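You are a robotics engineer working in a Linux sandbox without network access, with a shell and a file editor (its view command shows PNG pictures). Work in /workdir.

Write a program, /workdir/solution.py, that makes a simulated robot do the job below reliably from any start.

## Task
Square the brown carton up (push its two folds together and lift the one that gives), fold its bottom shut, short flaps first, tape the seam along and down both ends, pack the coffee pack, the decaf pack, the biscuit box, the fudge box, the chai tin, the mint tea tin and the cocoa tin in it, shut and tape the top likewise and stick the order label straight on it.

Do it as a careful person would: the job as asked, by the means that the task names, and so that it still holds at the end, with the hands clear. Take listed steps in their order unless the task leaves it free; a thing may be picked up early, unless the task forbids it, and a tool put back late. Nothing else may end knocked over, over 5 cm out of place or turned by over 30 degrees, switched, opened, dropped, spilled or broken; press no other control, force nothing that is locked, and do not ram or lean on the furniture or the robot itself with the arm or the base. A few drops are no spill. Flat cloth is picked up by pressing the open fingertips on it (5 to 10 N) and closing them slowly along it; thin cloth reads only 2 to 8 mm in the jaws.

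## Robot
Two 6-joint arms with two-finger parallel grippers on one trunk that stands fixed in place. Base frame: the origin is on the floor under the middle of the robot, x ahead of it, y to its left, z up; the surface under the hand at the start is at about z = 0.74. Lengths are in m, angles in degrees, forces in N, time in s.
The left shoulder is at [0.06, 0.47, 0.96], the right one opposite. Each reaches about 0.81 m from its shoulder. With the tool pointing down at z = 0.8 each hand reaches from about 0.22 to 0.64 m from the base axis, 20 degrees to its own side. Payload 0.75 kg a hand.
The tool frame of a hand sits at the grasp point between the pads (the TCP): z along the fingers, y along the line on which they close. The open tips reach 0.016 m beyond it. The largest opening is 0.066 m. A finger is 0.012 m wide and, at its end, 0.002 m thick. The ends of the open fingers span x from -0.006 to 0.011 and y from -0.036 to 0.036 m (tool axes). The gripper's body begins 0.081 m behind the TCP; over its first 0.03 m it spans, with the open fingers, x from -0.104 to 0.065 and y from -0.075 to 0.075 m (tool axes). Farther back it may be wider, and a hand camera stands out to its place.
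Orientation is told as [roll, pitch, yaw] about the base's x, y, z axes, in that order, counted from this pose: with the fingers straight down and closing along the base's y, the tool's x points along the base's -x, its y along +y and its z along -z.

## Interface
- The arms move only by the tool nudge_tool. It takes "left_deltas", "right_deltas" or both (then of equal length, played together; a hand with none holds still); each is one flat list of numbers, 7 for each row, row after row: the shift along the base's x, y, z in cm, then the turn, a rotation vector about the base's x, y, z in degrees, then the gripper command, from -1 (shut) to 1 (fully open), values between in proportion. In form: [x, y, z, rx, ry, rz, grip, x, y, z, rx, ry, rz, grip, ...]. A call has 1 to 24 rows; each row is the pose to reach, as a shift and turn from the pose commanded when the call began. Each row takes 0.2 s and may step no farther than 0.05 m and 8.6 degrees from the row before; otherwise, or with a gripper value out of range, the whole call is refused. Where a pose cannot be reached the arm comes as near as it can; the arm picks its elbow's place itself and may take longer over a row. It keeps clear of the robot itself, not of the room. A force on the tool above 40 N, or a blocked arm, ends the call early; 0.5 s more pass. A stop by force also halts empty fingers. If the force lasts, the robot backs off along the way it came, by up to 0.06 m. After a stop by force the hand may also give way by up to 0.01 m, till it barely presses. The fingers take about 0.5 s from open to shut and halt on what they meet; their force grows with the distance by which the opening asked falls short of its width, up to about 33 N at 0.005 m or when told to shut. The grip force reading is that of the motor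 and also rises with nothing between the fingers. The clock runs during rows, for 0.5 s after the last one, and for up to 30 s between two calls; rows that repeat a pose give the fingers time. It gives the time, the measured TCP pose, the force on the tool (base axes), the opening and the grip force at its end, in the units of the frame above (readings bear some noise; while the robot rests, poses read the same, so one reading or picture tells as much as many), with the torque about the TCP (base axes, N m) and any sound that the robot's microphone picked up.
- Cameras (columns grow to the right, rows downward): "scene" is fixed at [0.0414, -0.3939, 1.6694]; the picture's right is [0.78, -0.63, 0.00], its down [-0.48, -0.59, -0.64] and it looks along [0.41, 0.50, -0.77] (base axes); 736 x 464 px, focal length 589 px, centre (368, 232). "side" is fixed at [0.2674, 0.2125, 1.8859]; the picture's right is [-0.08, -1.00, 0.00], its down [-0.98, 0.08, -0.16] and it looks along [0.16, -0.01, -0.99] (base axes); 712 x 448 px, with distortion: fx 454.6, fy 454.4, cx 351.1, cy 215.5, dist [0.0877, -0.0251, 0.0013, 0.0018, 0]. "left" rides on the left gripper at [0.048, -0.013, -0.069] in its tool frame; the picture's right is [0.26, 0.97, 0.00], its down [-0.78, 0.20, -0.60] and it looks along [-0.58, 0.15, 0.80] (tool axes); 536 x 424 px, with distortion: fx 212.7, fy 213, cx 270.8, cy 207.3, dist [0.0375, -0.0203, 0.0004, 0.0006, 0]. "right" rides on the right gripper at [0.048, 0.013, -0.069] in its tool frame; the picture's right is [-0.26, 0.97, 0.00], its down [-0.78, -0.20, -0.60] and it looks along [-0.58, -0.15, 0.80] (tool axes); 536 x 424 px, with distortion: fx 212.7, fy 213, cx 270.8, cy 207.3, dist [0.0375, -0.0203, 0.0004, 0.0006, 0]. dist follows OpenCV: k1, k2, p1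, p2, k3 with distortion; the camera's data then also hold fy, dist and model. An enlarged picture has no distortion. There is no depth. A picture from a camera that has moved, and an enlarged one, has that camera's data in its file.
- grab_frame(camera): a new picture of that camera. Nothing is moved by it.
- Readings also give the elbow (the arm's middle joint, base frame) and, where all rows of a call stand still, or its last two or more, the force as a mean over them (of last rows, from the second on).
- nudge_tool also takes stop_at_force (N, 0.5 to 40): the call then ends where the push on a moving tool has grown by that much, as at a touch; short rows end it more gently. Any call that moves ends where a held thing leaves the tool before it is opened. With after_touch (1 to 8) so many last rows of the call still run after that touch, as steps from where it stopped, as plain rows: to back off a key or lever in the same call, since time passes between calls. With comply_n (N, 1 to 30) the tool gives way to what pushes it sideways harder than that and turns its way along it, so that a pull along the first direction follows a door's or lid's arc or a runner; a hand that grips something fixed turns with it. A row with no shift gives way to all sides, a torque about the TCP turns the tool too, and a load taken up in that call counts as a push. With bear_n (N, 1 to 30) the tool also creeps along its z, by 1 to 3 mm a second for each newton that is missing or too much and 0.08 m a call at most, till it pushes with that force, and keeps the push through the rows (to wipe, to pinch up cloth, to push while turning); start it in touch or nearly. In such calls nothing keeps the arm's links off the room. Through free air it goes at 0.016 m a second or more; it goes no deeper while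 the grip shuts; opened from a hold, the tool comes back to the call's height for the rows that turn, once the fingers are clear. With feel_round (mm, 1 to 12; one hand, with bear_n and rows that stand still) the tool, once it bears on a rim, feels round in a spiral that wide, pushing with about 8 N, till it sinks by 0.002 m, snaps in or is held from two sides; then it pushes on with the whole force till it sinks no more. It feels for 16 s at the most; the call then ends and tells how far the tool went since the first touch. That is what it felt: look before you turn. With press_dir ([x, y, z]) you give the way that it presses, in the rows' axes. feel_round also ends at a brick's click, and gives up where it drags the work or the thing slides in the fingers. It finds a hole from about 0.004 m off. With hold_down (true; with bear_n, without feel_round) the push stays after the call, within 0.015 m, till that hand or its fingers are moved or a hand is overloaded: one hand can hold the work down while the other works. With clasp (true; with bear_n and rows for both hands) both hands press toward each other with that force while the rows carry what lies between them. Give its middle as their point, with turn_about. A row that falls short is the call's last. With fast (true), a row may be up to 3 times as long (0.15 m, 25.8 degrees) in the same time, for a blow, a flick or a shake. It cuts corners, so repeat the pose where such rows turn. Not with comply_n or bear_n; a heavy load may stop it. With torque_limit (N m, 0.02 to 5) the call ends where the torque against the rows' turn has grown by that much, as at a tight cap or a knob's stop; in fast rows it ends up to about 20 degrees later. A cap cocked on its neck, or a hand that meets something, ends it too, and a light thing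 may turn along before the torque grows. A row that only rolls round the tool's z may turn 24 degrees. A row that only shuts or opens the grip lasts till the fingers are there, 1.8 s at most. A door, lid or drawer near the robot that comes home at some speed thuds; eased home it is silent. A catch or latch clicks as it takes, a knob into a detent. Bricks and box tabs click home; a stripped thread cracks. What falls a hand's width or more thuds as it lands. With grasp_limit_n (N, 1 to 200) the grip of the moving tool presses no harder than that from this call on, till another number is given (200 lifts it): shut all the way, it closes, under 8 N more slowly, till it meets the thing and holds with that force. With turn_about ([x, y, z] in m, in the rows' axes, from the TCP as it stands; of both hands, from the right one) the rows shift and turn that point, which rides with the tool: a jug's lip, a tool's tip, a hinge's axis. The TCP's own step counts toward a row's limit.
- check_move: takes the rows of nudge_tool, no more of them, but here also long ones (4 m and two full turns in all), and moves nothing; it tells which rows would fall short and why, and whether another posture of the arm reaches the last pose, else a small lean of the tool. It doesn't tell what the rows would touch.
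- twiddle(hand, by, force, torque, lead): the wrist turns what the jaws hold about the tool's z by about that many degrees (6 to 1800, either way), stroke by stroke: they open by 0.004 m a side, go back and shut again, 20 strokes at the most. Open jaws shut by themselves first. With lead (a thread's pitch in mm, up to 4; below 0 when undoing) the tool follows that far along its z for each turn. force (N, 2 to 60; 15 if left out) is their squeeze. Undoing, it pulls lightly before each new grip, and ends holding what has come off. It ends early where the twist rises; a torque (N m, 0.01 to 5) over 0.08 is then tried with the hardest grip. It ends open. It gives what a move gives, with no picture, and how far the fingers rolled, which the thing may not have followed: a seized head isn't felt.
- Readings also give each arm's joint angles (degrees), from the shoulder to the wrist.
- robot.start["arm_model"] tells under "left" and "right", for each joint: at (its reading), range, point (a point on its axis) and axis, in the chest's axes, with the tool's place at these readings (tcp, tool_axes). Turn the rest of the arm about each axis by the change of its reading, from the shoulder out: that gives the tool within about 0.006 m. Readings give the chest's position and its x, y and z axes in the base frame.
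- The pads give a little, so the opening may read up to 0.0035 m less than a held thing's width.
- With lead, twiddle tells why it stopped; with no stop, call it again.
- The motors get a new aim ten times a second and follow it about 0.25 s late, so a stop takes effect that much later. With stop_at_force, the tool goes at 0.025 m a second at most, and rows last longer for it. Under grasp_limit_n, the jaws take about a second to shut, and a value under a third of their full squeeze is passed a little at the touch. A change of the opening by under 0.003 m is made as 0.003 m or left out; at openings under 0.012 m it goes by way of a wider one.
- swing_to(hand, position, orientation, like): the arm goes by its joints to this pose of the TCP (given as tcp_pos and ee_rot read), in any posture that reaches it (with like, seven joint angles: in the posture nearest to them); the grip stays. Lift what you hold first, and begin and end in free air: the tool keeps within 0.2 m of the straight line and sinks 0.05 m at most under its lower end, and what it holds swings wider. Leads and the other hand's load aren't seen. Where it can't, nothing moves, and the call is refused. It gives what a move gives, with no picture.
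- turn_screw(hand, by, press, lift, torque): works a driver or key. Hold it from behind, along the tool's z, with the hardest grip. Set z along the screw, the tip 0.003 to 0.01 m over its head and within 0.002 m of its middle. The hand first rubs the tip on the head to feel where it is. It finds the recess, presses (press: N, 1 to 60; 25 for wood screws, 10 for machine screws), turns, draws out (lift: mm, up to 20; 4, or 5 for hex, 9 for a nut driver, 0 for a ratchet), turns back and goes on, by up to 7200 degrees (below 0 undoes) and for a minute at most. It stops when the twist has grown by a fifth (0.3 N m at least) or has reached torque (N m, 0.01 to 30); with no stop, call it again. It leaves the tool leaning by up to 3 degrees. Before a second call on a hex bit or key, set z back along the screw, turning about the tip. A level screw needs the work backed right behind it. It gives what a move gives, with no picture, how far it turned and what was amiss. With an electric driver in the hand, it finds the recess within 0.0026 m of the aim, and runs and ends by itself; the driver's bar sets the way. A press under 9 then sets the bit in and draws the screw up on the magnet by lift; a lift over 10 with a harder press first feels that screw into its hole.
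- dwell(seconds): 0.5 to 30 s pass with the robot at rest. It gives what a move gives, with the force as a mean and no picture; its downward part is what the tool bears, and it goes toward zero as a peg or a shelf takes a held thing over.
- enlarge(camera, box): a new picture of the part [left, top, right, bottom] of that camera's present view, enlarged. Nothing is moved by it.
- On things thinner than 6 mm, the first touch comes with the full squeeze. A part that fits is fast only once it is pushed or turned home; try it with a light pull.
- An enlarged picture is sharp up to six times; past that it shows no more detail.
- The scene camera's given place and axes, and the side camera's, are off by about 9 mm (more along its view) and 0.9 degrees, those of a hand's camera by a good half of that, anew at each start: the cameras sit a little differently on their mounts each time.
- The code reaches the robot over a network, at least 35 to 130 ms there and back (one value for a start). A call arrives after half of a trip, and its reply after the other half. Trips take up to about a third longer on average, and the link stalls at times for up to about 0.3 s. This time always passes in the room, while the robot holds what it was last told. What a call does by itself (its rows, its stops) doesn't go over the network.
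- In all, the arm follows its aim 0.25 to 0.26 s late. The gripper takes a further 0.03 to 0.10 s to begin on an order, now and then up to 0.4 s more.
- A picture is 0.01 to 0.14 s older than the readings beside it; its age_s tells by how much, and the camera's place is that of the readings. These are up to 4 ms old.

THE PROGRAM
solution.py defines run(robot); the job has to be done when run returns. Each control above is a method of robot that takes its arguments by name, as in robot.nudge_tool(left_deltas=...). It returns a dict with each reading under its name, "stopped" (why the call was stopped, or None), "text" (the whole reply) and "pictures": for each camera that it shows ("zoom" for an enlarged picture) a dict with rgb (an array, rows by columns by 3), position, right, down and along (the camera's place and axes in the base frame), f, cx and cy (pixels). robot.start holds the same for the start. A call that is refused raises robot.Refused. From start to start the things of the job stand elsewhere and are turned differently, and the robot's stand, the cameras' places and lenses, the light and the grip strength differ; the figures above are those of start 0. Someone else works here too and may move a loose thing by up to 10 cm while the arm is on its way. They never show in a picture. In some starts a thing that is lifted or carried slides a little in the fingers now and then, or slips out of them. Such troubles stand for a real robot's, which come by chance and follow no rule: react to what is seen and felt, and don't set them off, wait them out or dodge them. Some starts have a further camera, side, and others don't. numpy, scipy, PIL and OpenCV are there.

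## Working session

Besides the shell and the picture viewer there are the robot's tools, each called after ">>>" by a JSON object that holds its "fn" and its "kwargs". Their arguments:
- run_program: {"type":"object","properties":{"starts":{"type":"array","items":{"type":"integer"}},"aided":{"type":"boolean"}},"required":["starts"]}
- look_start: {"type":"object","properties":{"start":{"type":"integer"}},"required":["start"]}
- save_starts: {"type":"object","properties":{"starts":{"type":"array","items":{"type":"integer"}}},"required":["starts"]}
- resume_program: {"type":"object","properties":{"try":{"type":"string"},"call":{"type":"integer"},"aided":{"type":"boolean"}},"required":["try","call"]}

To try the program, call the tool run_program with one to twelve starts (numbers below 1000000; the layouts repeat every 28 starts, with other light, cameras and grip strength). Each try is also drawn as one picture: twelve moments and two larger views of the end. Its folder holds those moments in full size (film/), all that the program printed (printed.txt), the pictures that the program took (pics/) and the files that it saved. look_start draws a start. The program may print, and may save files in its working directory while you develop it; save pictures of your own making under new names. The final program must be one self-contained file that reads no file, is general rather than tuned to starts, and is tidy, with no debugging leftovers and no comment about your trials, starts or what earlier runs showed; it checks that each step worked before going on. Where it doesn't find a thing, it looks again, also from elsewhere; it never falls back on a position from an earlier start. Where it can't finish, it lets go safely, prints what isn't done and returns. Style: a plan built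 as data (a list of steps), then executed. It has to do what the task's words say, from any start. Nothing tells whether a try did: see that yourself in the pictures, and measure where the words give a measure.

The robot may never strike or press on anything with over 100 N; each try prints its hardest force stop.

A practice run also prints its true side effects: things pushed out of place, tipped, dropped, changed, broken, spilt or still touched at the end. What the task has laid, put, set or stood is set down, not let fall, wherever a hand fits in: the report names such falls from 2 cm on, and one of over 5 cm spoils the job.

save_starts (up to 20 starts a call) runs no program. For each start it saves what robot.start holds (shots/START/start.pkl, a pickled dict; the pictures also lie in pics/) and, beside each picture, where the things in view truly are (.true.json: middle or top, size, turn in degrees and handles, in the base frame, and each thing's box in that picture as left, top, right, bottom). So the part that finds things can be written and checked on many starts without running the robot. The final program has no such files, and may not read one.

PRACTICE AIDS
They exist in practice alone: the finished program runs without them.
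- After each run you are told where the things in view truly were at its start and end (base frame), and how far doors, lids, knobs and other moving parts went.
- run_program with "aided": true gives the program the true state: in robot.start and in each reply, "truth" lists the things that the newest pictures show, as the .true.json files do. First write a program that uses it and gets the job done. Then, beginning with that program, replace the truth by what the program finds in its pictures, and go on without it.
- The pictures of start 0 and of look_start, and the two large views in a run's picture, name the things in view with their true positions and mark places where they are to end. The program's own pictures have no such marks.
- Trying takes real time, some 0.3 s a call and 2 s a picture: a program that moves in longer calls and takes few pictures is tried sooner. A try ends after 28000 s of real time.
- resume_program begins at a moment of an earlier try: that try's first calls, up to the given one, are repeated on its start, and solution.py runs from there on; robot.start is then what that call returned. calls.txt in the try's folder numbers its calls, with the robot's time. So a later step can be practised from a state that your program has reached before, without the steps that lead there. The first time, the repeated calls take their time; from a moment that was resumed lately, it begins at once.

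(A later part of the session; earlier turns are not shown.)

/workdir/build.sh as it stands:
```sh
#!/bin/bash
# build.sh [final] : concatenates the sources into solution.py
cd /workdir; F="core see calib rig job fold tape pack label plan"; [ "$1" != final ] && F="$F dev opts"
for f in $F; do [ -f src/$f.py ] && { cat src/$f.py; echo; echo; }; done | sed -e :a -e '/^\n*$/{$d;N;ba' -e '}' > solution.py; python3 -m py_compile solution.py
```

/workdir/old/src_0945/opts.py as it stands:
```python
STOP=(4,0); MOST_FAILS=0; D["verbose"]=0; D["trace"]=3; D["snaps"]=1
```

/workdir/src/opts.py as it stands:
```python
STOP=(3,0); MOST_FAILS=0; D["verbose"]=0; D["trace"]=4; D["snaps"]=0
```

```bash
cd /workdir && tail -n +8 runs/150*/log.txt | cut -c1-170; cut -c1-170 runs/151*/log.txt
```

```text
   t=139.0 l tip(406,44,743) e(4,1,0) F(-3,24,5) r tip(401,-337,781) e(-3,1,-1) F(-3,-22,1) box(400,-165,758) x(1,100,0) phi10 
   t=140.7 l tip(407,44,742) e(5,2,0) F(-2,16,7) r tip(402,-326,824) e(-2,1,2) F(-2,-14,5) box(401,-160,778) x(1,100,0) phi24 
   t=141.8 l tip(407,45,742) e(5,2,0) F(-2,15,3) r tip(403,-319,841) e(-1,0,-1) F(-3,-11,5) box(402,-156,786) x(0,100,0) phi30 
   t=143.8 l tip(407,44,743) e(4,2,1) F(5,3,3) r tip(404,-291,887) e(0,2,3) F(-3,-6,6) box(402,-137,810) x(0,100,1) phi51 
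   t=145.8 l tip(406,44,744) e(4,4,-5) F(8,-1,-5) r tip(405,-264,907) e(1,-1,2) F(-4,-5,6) box(402,-117,824) x(0,100,1) phi68 
   t=147.5 l tip(401,38,765) e(-1,2,-7) F(5,1,-2) r tip(404,-222,919) e(0,4,3) F(-2,-2,5) box(400,-98,841) x(-2,99,11) phi90 
   t=149.1 l tip(404,45,788) e(1,0,-6) F(6,0,-4) r tip(403,-184,920) e(0,3,2) F(-3,0,9) box(401,-79,828) x(-1,100,0) phi97 
   t=150.3 l tip(401,51,800) e(-1,-1,-5) F(5,-1,-5) r tip(403,-164,916) e(0,3,0) F(-1,2,6) box(400,-69,830) x(-1,100,4) phi106 
   t=151.9 l tip(404,162,854) e(3,0,4) F(3,0,-4) box(400,-69,826) x(-1,100,0) phi104 
   t=152.8 l tip(403,192,870) e(2,0,4) F(3,0,-2) box(400,-69,826) x(-1,100,0) phi104 
   t=154.4 r tip(398,-127,897) e(-5,2,-6) F(-1,1,5) box(396,-57,816) x(-1,100,0) phi121 
   t=156.2 r tip(399,-92,872) e(-4,-1,-7) F(-3,-2,6) box(398,-38,804) x(0,100,0) phi135 
   t=157.2 r tip(403,-83,872) e(0,-2,0) F(-3,-2,12) box(404,-29,804) x(1,100,0) phi135 
   t=167.4 r tip(401,-127,893) e(-2,-2,-9) F(2,1,0) box(399,-61,814) x(1,100,0) phi124 
   t=169.0 r tip(405,-183,915) e(1,0,-2) F(4,1,5) box(400,-91,825) x(1,100,0) phi106 
   t=170.2 r tip(405,-211,920) e(1,1,3) F(2,0,4) box(400,-106,828) x(1,100,0) phi96 
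   watch t=174 m0.99 q0.84 n2 est (403,-112,829) y0 sh93 U(0,0,0,0) | err(3,-2,1) 0.6 up(10,0,0) phi93 
STEP 3.0 stop t=173.5
resume (np.float64(0.1), (2, 0))
STEP 2.0 square  t=172.5
   t=177.3 l tip(379,239,821) e(1,1,1) F(-5,3,-1) box(396,34,791) x(-9,100,0) phi34 
   t=180.1 l tip(379,235,743) e(0,5,1) F(-10,10,12) r tip(414,-126,848) e(0,-3,-3) F(-6,-4,-1) box(397,34,791) x(-9,100,0) phi34 
   t=181.7 l tip(379,227,743) e(0,-4,1) F(-4,8,2) r tip(401,-110,849) e(-13,13,-2) F(-3,-8,1) box(394,36,800) x(-8,100,0) phi42 
   t=182.7 l tip(379,227,743) e(0,-4,1) F(-2,8,1) r tip(401,-110,849) e(-13,13,-1) F(-3,-8,3) box(394,36,800) x(-8,100,0) phi42 
   t=184.3 l tip(379,225,743) e(0,-5,1) F(4,2,-2) r tip(403,-95,879) e(-8,8,-4) F(-2,-4,9) box(394,47,815) x(-9,100,-3) phi51 
   t=185.9 l tip(383,231,746) e(4,4,-3) F(2,7,-4) r tip(414,-78,901) e(5,-4,-2) F(-4,-10,6) box(402,61,828) x(-11,99,-7) phi55 
   t=187.5 l tip(381,222,770) e(1,-2,-2) F(4,0,-3) r tip(405,-35,915) e(-1,2,0) F(-1,-2,3) box(395,89,844) x(-10,99,13) phi93 
   t=189.1 l tip(381,230,794) e(2,-3,-1) F(1,2,1) r tip(400,2,912) e(-1,0,-4) F(-1,-3,3) box(393,109,835) x(-10,99,6) phi102 
   t=190.2 l tip(380,237,805) e(2,-3,0) F(2,1,2) r tip(398,21,908) e(-1,0,-7) F(1,0,3) box(392,119,833) x(-10,99,6) phi110 
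   t=191.8 l tip(370,346,853) e(3,-4,2) F(-2,1,-3) box(392,118,825) x(-10,99,0) phi107 
   t=192.9 l tip(367,376,866) e(3,-3,1) F(-3,2,-3) box(392,118,825) x(-10,99,0) phi107 
   t=194.5 r tip(390,59,886) e(-6,0,-17) F(-2,-2,-2) box(387,135,814) x(-10,100,0) phi124 
   t=196.1 r tip(391,94,866) e(-1,-3,-14) F(-3,-6,3) box(388,159,804) x(-12,99,0) phi135 
   t=197.1 r tip(394,106,866) e(3,-2,-6) F(-3,-6,7) box(390,171,804) x(-12,99,0) phi135 
   t=207.3 r tip(391,61,884) e(-4,-2,-18) F(4,5,4) box(390,143,814) x(-12,99,0) phi123 
   t=208.9 r tip(400,7,907) e(-1,0,-10) F(3,2,4) box(393,115,826) x(-12,99,0) phi103 
   t=210.1 r tip(405,-23,911) e(1,-1,-6) F(4,4,-1) box(396,101,828) x(-12,99,0) phi93 
   watch t=213 m0.98 q0.95 n2 est (397,98,829) y8 sh92 U(0,0,0,0) | err(1,-1,0) 0.8 up(10,1,0) phi92 
STEP 3.0 stop t=213.4
```

```bash
cd /workdir && echo 'STOP=None; MOST_FAILS=3; D["verbose"]=0' > src/opts.py; ./build.sh; cat brief.sh
```

```text
#!/bin/bash
# brief.sh n : condensed logs
cd /workdir; date; ./logs.sh ${1:-1} 'confirm True|pick_out True|check t=|set down|lifted|watch t=|STEP \d+\.\d (watch|shift|survey|make_room)|STEP (7|8|9|1[0-3])\.2 pack|taped share (1|0.9)|inside True|tape\(' | python3 -c "
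import sys,re
out='';
for l in sys.stdin:
    l=l.rstrip(); m=re.match(r'STEP (\d+\.\d) (\w+).* t=(\d+).* call (\d+)',l)
    if m and m[2]!='check': out+=' %s:%s@%s#%s'%(m[1],m[2][:6],m[3],m[4]); continue
    if out: print(out); out=''
    print(l[:230])
print(out)"
```

>>> {"fn": "run_program", "kwargs": {"starts": [9,10,11,12,13], "aided": true}}

```text
start 9: the program ran to its end; ended at 862 s after 532 calls; force stops 0; side effects: none; picture: runs/152_start9/film.png
truly, at the start (base frame, m): brown carton middle [0.413, 0.019, 0.742], turned -91.0 degrees; coffee pack middle [0.328, 0.225, 0.757], turned -6.0 degrees; brown carton inside top [0.369, 0.019, 0.828], turned -91.0 degrees; decaf pack middle [0.419, 0.219, 0.757], turned -88.0 degrees; biscuit box middle [0.539, 0.229, 0.755], turned 94.0 degrees; fudge box middle [0.476, 0.345, 0.754], turned 92.0 degrees; chai tin middle [0.347, 0.406, 0.758], turned -111.0 degrees; mint tea tin middle [0.659, 0.369, 0.758], turned -123.0 degrees; cocoa tin middle [0.562, 0.368, 0.758], turned -120.0 degrees; order label middle [0.73, -0.354, 0.815], turned -76.0 degrees; brown carton front bottom flap middle [0.319, 0.02, 0.742], turned to 0.0 degrees (shut 90.0, open 0.0); brown carton back bottom flap middle [0.318, -0.15, 0.752], turned to 0.0 degrees (shut 90.0, open 0.0); brown carton left bottom flap middle [0.324, 0.055, 0.749], turned to 0.0 degrees (shut 90.0, open 0.0); brown carton right bottom flap middle [0.321, -0.185, 0.745], turned to -0.0 degrees (shut 90.0, open 0.0); brown carton back wall middle [0.411, -0.151, 0.752], turned to 178.0 degrees (shut 90.0, open 0.0); brown carton left wall middle [0.414, 0.054, 0.749], turned to 2.0 degrees (shut 90.0, open 0.0)
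truly, at the end (base frame, m): brown carton middle [0.422, 0.026, 0.792], turned -22.0 degrees; coffee pack middle [0.366, 0.02, 0.764], turned -21.0 degrees; brown carton inside top [0.39, -0.055, 0.748], turned -22.0 degrees; decaf pack middle [0.46, -0.017, 0.764], turned -22.0 degrees; biscuit box middle [0.318, -0.091, 0.762], turned 155.0 degrees; fudge box middle [0.41, -0.128, 0.761], turned 157.0 degrees; chai tin middle [0.443, -0.078, 0.765], turned 158.0 degrees; mint tea tin middle [0.392, -0.056, 0.761], turned -113.0 degrees; cocoa tin middle [0.346, -0.037, 0.765], turned -113.0 degrees; order label middle [0.37, -0.096, 0.845], turned -112.0 degrees; brown carton back top flap middle [0.376, -0.096, 0.843], turned to 90.2 degrees (shut 90.0, open 0.0); brown carton front top flap middle [0.406, -0.014, 0.843], turned to 90.2 degrees (shut 90.0, open 0.0); brown carton left top flap middle [0.318, -0.026, 0.839], turned to 90.0 degrees (shut 90.0, open 0.0); brown carton back wall middle [0.36, -0.136, 0.792], turned to 90.7 degrees (shut 90.0, open 0.0); brown carton right top flap middle [0.464, -0.085, 0.839], turned to 90.0 degrees (shut 90.0, open 0.0); brown carton left wall middle [0.278, -0.011, 0.792], turned to 89.3 degrees (shut 90.0, open 0.0)
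truly, parts that move: brown carton front bottom flap turns from 90 (shut) to 0 (open) degrees: 0 at the start, 0 to 90.4 on the way, 90 at the end; brown carton back bottom flap turns from 90 (shut) to 0 (open) degrees: 0 at the start, -0.6 to 90.5 on the way, 90.1 at the end; brown carton left bottom flap turns from 90 (shut) to 0 (open) degrees: 0 at the start, 0 to 153.8 on the way, 89.7 at the end; brown carton right bottom flap turns from 90 (shut) to 0 (open) degrees: -0 at the start, -0 to 152.4 on the way, 89.7 at the end; brown carton back wall turns from 90 (shut) to 0 (open) degrees: 178 at the start, 45 to 178 on the way, 90.7 at the end; brown carton left wall turns from 90 (shut) to 0 (open) degrees: 2 at the start, 2 to 135 on the way, 89.3 at the end; brown carton front top flap turns from 90 (shut) to 0 (open) degrees: 0 at the start, 0 to 90.3 on the way, 90.2 at the end; brown carton left top flap turns from 90 (shut) to 0 (open) degrees: 0 at the start, 0 to 129.4 on the way, 90 at the end

start 10: the program ran to its end; ended at 324 s after 239 calls; force stops 0; side effects: none; picture: runs/152_start10/film.png
truly, at the start (base frame, m): brown carton middle [0.45, 0.115, 0.742], turned -90.0 degrees; coffee pack middle [0.318, 0.311, 0.757], turned 126.0 degrees; brown carton inside top [0.405, 0.115, 0.828], turned -90.0 degrees; decaf pack middle [0.425, 0.33, 0.757], turned -92.0 degrees; biscuit box middle [0.677, 0.221, 0.755], turned -89.0 degrees; fudge box middle [0.663, 0.393, 0.754], turned -169.0 degrees; chai tin middle [0.341, 0.417, 0.758], turned -91.0 degrees; mint tea tin middle [0.512, 0.537, 0.758], turned -115.0 degrees; cocoa tin middle [0.43, 0.463, 0.758], turned -116.0 degrees; order label middle [0.695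, -0.27, 0.815], turned -90.0 degrees; brown carton back bottom flap middle [0.356, -0.055, 0.752], turned to 0.0 degrees (shut 90.0, open 0.0); brown carton front bottom flap middle [0.356, 0.115, 0.742], turned to 0.0 degrees (shut 90.0, open 0.0); brown carton left bottom flap middle [0.36, 0.15, 0.749], turned to 0.0 degrees (shut 90.0, open 0.0); brown carton back wall middle [0.45, -0.055, 0.752], turned to 178.0 degrees (shut 90.0, open 0.0); brown carton left wall middle [0.45, 0.15, 0.749], turned to 2.0 degrees (shut 90.0, open 0.0); brown carton back top flap middle [0.544, -0.055, 0.752], turned to 0.0 degrees (shut 90.0, open 0.0)
truly, at the end (base frame, m): brown carton middle [0.421, 0.048, 0.876], turned 161.0 degrees; coffee pack middle [0.318, 0.311, 0.757], turned 126.0 degrees; brown carton inside top [0.394, -0.034, 0.921], turned 161.0 degrees; decaf pack middle [0.424, 0.33, 0.757], turned -92.0 degrees; biscuit box middle [0.677, 0.221, 0.755], turned -89.0 degrees; fudge box middle [0.663, 0.393, 0.754], turned -169.0 degrees; chai tin middle [0.341, 0.417, 0.758], turned -91.0 degrees; mint tea tin middle [0.512, 0.537, 0.758], turned -115.0 degrees; cocoa tin middle [0.43, 0.463, 0.758], turned -116.0 degrees; order label middle [0.695, -0.27, 0.815], turned -90.0 degrees; brown carton front bottom flap middle [0.41, 0.015, 0.953], turned to 53.5 degrees (shut 90.0, open 0.0); brown carton back bottom flap middle [0.375, -0.083, 0.953], turned to 53.6 degrees (shut 90.0, open 0.0); brown carton right bottom flap middle [0.318, -0.009, 0.921], turned to 92.3 degrees (shut 90.0, open 0.0); brown carton back wall middle [0.364, -0.116, 0.876], turned to 91.0 degrees (shut 90.0, open 0.0); brown carton left bottom flap middle [0.468, -0.058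, 0.92], turned to 94.1 degrees (shut 90.0, open 0.0); brown carton right wall middle [0.277, 0.005, 0.876], turned to 89.0 degrees (shut 90.0, open 0.0)
truly, parts that move: brown carton back bottom flap turns from 90 (shut) to 0 (open) degrees: 0 at the start, -2.8 to 90.6 on the way, 53.6 at the end; brown carton front bottom flap turns from 90 (shut) to 0 (open) degrees: 0 at the start, 0 to 90.4 on the way, 53.5 at the end; brown carton left bottom flap turns from 90 (shut) to 0 (open) degrees: 0 at the start, 0 to 156.2 on the way, 94.1 at the end; brown carton back wall turns from 90 (shut) to 0 (open) degrees: 178 at the start, 45 to 178 on the way, 91 at the end; brown carton left wall turns from 90 (shut) to 0 (open) degrees: 2 at the start, 2 to 135 on the way, 88.6 at the end; brown carton back top flap turns from 90 (shut) to 0 (open) degrees: 0 at the start, 0 to 0.7 on the way, 0.7 at the end; brown carton front top flap turns from 90 (shut) to 0 (open) degrees: 0 at the start, 0 to 0 on the way, 0 at the end; brown carton left top flap turns from 90 (shut) to 0 (open) degrees: 0 at the start, 0 to 0 on the way, 0 at the end

start 11: the program ran to its end; ended at 107 s after 71 calls; force stops 0; side effects: none; picture: runs/152_start11/film.png
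truly, at the start (base frame, m): brown carton middle [0.45, -0.085, 0.742], turned -90.0 degrees; coffee pack middle [0.471, 0.331, 0.757], turned -152.0 degrees; brown carton inside top [0.405, -0.085, 0.828], turned -90.0 degrees; decaf pack middle [0.344, 0.332, 0.757], turned 161.0 degrees; biscuit box middle [0.667, -0.175, 0.755], turned 141.0 degrees; fudge box middle [0.679, 0.134, 0.754], turned -100.0 degrees; chai tin middle [0.315, 0.248, 0.758], turned -9.0 degrees; mint tea tin middle [0.387, 0.203, 0.758], turned -152.0 degrees; cocoa tin middle [0.542, 0.08, 0.758], turned -92.0 degrees; order label middle [0.695, -0.47, 0.815], turned -90.0 degrees; brown carton back bottom flap middle [0.356, -0.255, 0.752], turned to 0.0 degrees (shut 90.0, open 0.0); brown carton back wall middle [0.45, -0.255, 0.752], turned to 178.0 degrees (shut 90.0, open 0.0); brown carton right bottom flap middle [0.36, -0.29, 0.745], turned to -0.0 degrees (shut 90.0, open 0.0); brown carton front bottom flap middle [0.356, -0.085, 0.742], turned to 0.0 degrees (shut 90.0, open 0.0); brown carton right wall middle [0.45, -0.29, 0.745], turned to 2.0 degrees (shut 90.0, open 0.0); brown carton left bottom flap middle [0.36, -0.05, 0.749], turned to 0.0 degrees (shut 90.0, open 0.0)
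truly, at the end (base frame, m): brown carton middle [0.45, -0.085, 0.742], turned -90.0 degrees; coffee pack middle [0.471, 0.331, 0.757], turned -152.0 degrees; brown carton inside top [0.405, -0.085, 0.828], turned -90.0 degrees; decaf pack middle [0.344, 0.332, 0.757], turned 161.0 degrees; biscuit box middle [0.667, -0.175, 0.755], turned 141.0 degrees; fudge box middle [0.679, 0.134, 0.754], turned -100.0 degrees; chai tin middle [0.315, 0.248, 0.758], turned -9.0 degrees; mint tea tin middle [0.387, 0.203, 0.758], turned -152.0 degrees; cocoa tin middle [0.594, 0.401, 0.758], turned -91.0 degrees; order label middle [0.695, -0.47, 0.815], turned -90.0 degrees; red tape gun middle [0.464, -0.526, 0.769], turned 10.0 degrees; brown carton left wall middle [0.45, -0.05, 0.749], turned to 2.0 degrees (shut 90.0, open 0.0); brown carton right wall middle [0.45, -0.29, 0.745], turned to 2.0 degrees (shut 90.0, open 0.0); brown carton left bottom flap middle [0.36, -0.05, 0.749], turned to 0.0 degrees (shut 90.0, open 0.0); brown carton left top flap middle [0.54, -0.05, 0.749], turned to 0.0 degrees (shut 90.0, open 0.0); brown carton back wall middle [0.45, -0.255, 0.752], turned to 178.0 degrees (shut 90.0, open 0.0)
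truly, parts that move: brown carton back bottom flap turns from 90 (shut) to 0 (open) degrees: 0 at the start, 0 to 0 on the way, 0 at the end; brown carton back wall turns from 90 (shut) to 0 (open) degrees: 178 at the start, 178 to 178 on the way, 178 at the end; brown carton right bottom flap turns from 90 (shut) to 0 (open) degrees: -0 at the start, -0 to -0 on the way, -0 at the end; brown carton front bottom flap turns from 90 (shut) to 0 (open) degrees: 0 at the start, 0 to 0 on the way, 0 at the end; brown carton right wall turns from 90 (shut) to 0 (open) degrees: 2 at the start, 2 to 2 on the way, 2 at the end; brown carton left bottom flap turns from 90 (shut) to 0 (open) degrees: 0 at the start, 0 to 0 on the way, 0 at the end; brown carton left top flap turns from 90 (shut) to 0 (open) degrees: 0 at the start, 0 to 0 on the way, 0 at the end; brown carton left wall turns from 90 (shut) to 0 (open) degrees: 2 at the start, 2 to 2 on the way, 2 at the end

start 12: the program ran to its end; ended at 835 s after 522 calls; force stops 0; side effects: tp decaf was dropped, not set down; picture: runs/152_start12/film.png
truly, at the start (base frame, m): brown carton middle [0.404, -0.045, 0.742], turned -87.0 degrees; coffee pack middle [0.385, 0.144, 0.757], turned -180.0 degrees; brown carton inside top [0.359, -0.047, 0.828], turned -87.0 degrees; decaf pack middle [0.41, 0.262, 0.757], turned -63.0 degrees; biscuit box middle [0.572, 0.379, 0.755], turned 175.0 degrees; fudge box middle [0.581, 0.043, 0.754], turned 75.0 degrees; chai tin middle [0.292, 0.344, 0.758], turned -31.0 degrees; mint tea tin middle [0.555, 0.261, 0.758], turned -97.0 degrees; cocoa tin middle [0.501, 0.178, 0.758], turned 166.0 degrees; order label middle [0.758, -0.345,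 0.815], turned -107.0 degrees; brown carton left bottom flap middle [0.312, -0.014, 0.749], turned to 0.0 degrees (shut 90.0, open 0.0); brown carton front bottom flap middle [0.31, -0.05, 0.742], turned to 0.0 degrees (shut 90.0, open 0.0); brown carton left wall middle [0.402, -0.01, 0.749], turned to 2.0 degrees (shut 90.0, open 0.0); brown carton back bottom flap middle [0.319, -0.219, 0.752], turned to 0.0 degrees (shut 90.0, open 0.0); brown carton back wall middle [0.412, -0.215, 0.752], turned to 178.0 degrees (shut 90.0, open 0.0); brown carton left top flap middle [0.492, -0.005, 0.749], turned to 0.0 degrees (shut 90.0, open 0.0)
truly, at the end (base frame, m): brown carton middle [0.422, 0.033, 0.792], turned -20.0 degrees; coffee pack middle [0.367, 0.026, 0.764], turned 160.0 degrees; brown carton inside top [0.392, -0.048, 0.748], turned -20.0 degrees; decaf pack middle [0.5, -0.05, 0.771], turned 75.0 degrees; biscuit box middle [0.329, -0.087, 0.762], turned 157.0 degrees; fudge box middle [0.425, -0.124, 0.761], turned 159.0 degrees; chai tin middle [0.384, -0.049, 0.762], turned 71.0 degrees; mint tea tin middle [0.427, -0.06, 0.772], turned -109.0 degrees; cocoa tin middle [0.339, -0.033, 0.765], turned 161.0 degrees; order label middle [0.758, -0.345, 0.815], turned -107.0 degrees; red tape gun middle [0.411, -0.475, 0.769], turned 10.0 degrees; brown carton front top flap middle [0.407, -0.007, 0.843], turned to 90.3 degrees (shut 90.0, open 0.0); brown carton back wall middle [0.367, -0.132, 0.792], turned to 91.8 degrees (shut 90.0, open 0.0); brown carton left top flap middle [0.321, -0.021, 0.839], turned to 90.0 degrees (shut 90.0, open 0.0); brown carton right top flap middle [0.468, -0.078, 0.839], turned to 90.0 degrees (shut 90.0, open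 0.0); brown carton back bottom flap middle [0.382, -0.091, 0.742], turned to 90.0 degrees (shut 90.0, open 0.0)
truly, parts that move: brown carton left bottom flap turns from 90 (shut) to 0 (open) degrees: 0 at the start, 0 to 154.5 on the way, 89.7 at the end; brown carton front bottom flap turns from 90 (shut) to 0 (open) degrees: 0 at the start, 0 to 90.4 on the way, 90 at the end; brown carton left wall turns from 90 (shut) to 0 (open) degrees: 2 at the start, 2 to 135 on the way, 88.2 at the end; brown carton back bottom flap turns from 90 (shut) to 0 (open) degrees: 0 at the start, -0.8 to 90.4 on the way, 90 at the end; brown carton back wall turns from 90 (shut) to 0 (open) degrees: 178 at the start, 45 to 178 on the way, 91.8 at the end; brown carton left top flap turns from 90 (shut) to 0 (open) degrees: 0 at the start, 0 to 129.6 on the way, 90 at the end; brown carton front top flap turns from 90 (shut) to 0 (open) degrees: 0 at the start, -0.6 to 90.3 on the way, 90.3 at the end; brown carton back top flap turns from 90 (shut) to 0 (open) degrees: 0 at the start, -0.6 to 90.3 on the way, 90.2 at the end

start 13: the program ran to its end; ended at 849 s after 524 calls; force stops 0; side effects: none; picture: runs/152_start13/film.png
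truly, at the start (base frame, m): brown carton middle [0.45, 0.015, 0.742], turned -90.0 degrees; coffee pack middle [0.34, 0.23, 0.757], turned -87.0 degrees; brown carton inside top [0.405, 0.015, 0.828], turned -90.0 degrees; decaf pack middle [0.425, 0.23, 0.757], turned -92.0 degrees; biscuit box middle [0.51, 0.23, 0.755], turned -88.0 degrees; fudge box middle [0.61, 0.256, 0.754], turned 71.0 degrees; chai tin middle [0.452, 0.414, 0.758], turned 124.0 degrees; mint tea tin middle [0.642, 0.112, 0.758], turned -34.0 degrees; cocoa tin middle [0.323, 0.325, 0.758], turned -7.0 degrees; order label middle [0.695, -0.37, 0.815], turned -90.0 degrees; brown carton front bottom flap middle [0.356, 0.015, 0.742], turned to 0.0 degrees (shut 90.0, open 0.0); brown carton left bottom flap middle [0.36, 0.05, 0.749], turned to 0.0 degrees (shut 90.0, open 0.0); brown carton back bottom flap middle [0.356, -0.155, 0.752], turned to 0.0 degrees (shut 90.0, open 0.0); brown carton left wall middle [0.45, 0.05, 0.749], turned to 2.0 degrees (shut 90.0, open 0.0); brown carton back wall middle [0.45, -0.155, 0.752], turned to 178.0 degrees (shut 90.0, open 0.0); brown carton left top flap middle [0.54, 0.05, 0.749], turned to 0.0 degrees (shut 90.0, open 0.0)
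truly, at the end (base frame, m): brown carton middle [0.428, 0.026, 0.792], turned -21.0 degrees; coffee pack middle [0.373, 0.016, 0.764], turned -18.0 degrees; decaf pack middle [0.468, -0.02, 0.764], turned -23.0 degrees; biscuit box middle [0.331, -0.095, 0.762], turned -22.0 degrees; fudge box middle [0.435, -0.137, 0.761], turned -21.0 degrees; chai tin middle [0.454, -0.084, 0.765], turned 70.0 degrees; mint tea tin middle [0.397, -0.059, 0.761], turned -22.0 degrees; cocoa tin middle [0.35, -0.041, 0.765], turned -22.0 degrees; order label middle [0.383, -0.099, 0.845], turned -113.0 degrees; brown carton back top flap middle [0.385, -0.097, 0.843], turned to 90.2 degrees (shut 90.0, open 0.0); brown carton front top flap middle [0.412, -0.014, 0.843], turned to 90.2 degrees (shut 90.0, open 0.0); brown carton left top flap middle [0.326, -0.026, 0.839], turned to 90.0 degrees (shut 90.0, open 0.0); brown carton right top flap middle [0.472, -0.086, 0.839], turned to 90.0 degrees (shut 90.0, open 0.0); brown carton back wall middle [0.37, -0.138, 0.792], turned to 91.8 degrees (shut 90.0, open 0.0); red tape gun middle [0.461, -0.425, 0.769], turned 10.0 degrees; brown carton left wall middle [0.285, -0.012, 0.792], turned to 88.2 degrees (shut 90.0, open 0.0)
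truly, parts that move: brown carton front bottom flap turns from 90 (shut) to 0 (open) degrees: 0 at the start, 0 to 90.4 on the way, 90 at the end; brown carton left bottom flap turns from 90 (shut) to 0 (open) degrees: 0 at the start, 0 to 155.1 on the way, 89.7 at the end; brown carton back bottom flap turns from 90 (shut) to 0 (open) degrees: 0 at the start, -0.7 to 90.4 on the way, 90 at the end; brown carton left wall turns from 90 (shut) to 0 (open) degrees: 2 at the start, 2 to 135 on the way, 88.2 at the end; brown carton back wall turns from 90 (shut) to 0 (open) degrees: 178 at the start, 45 to 178 on the way, 91.8 at the end; brown carton left top flap turns from 90 (shut) to 0 (open) degrees: 0 at the start, 0 to 129.4 on the way, 90 at the end; brown carton front top flap turns from 90 (shut) to 0 (open) degrees: 0 at the start, 0 to 90.3 on the way, 90.2 at the end; brown carton back top flap turns from 90 (shut) to 0 (open) degrees: 0 at the start, -0.7 to 90.3 on the way, 90.2 at the end
```

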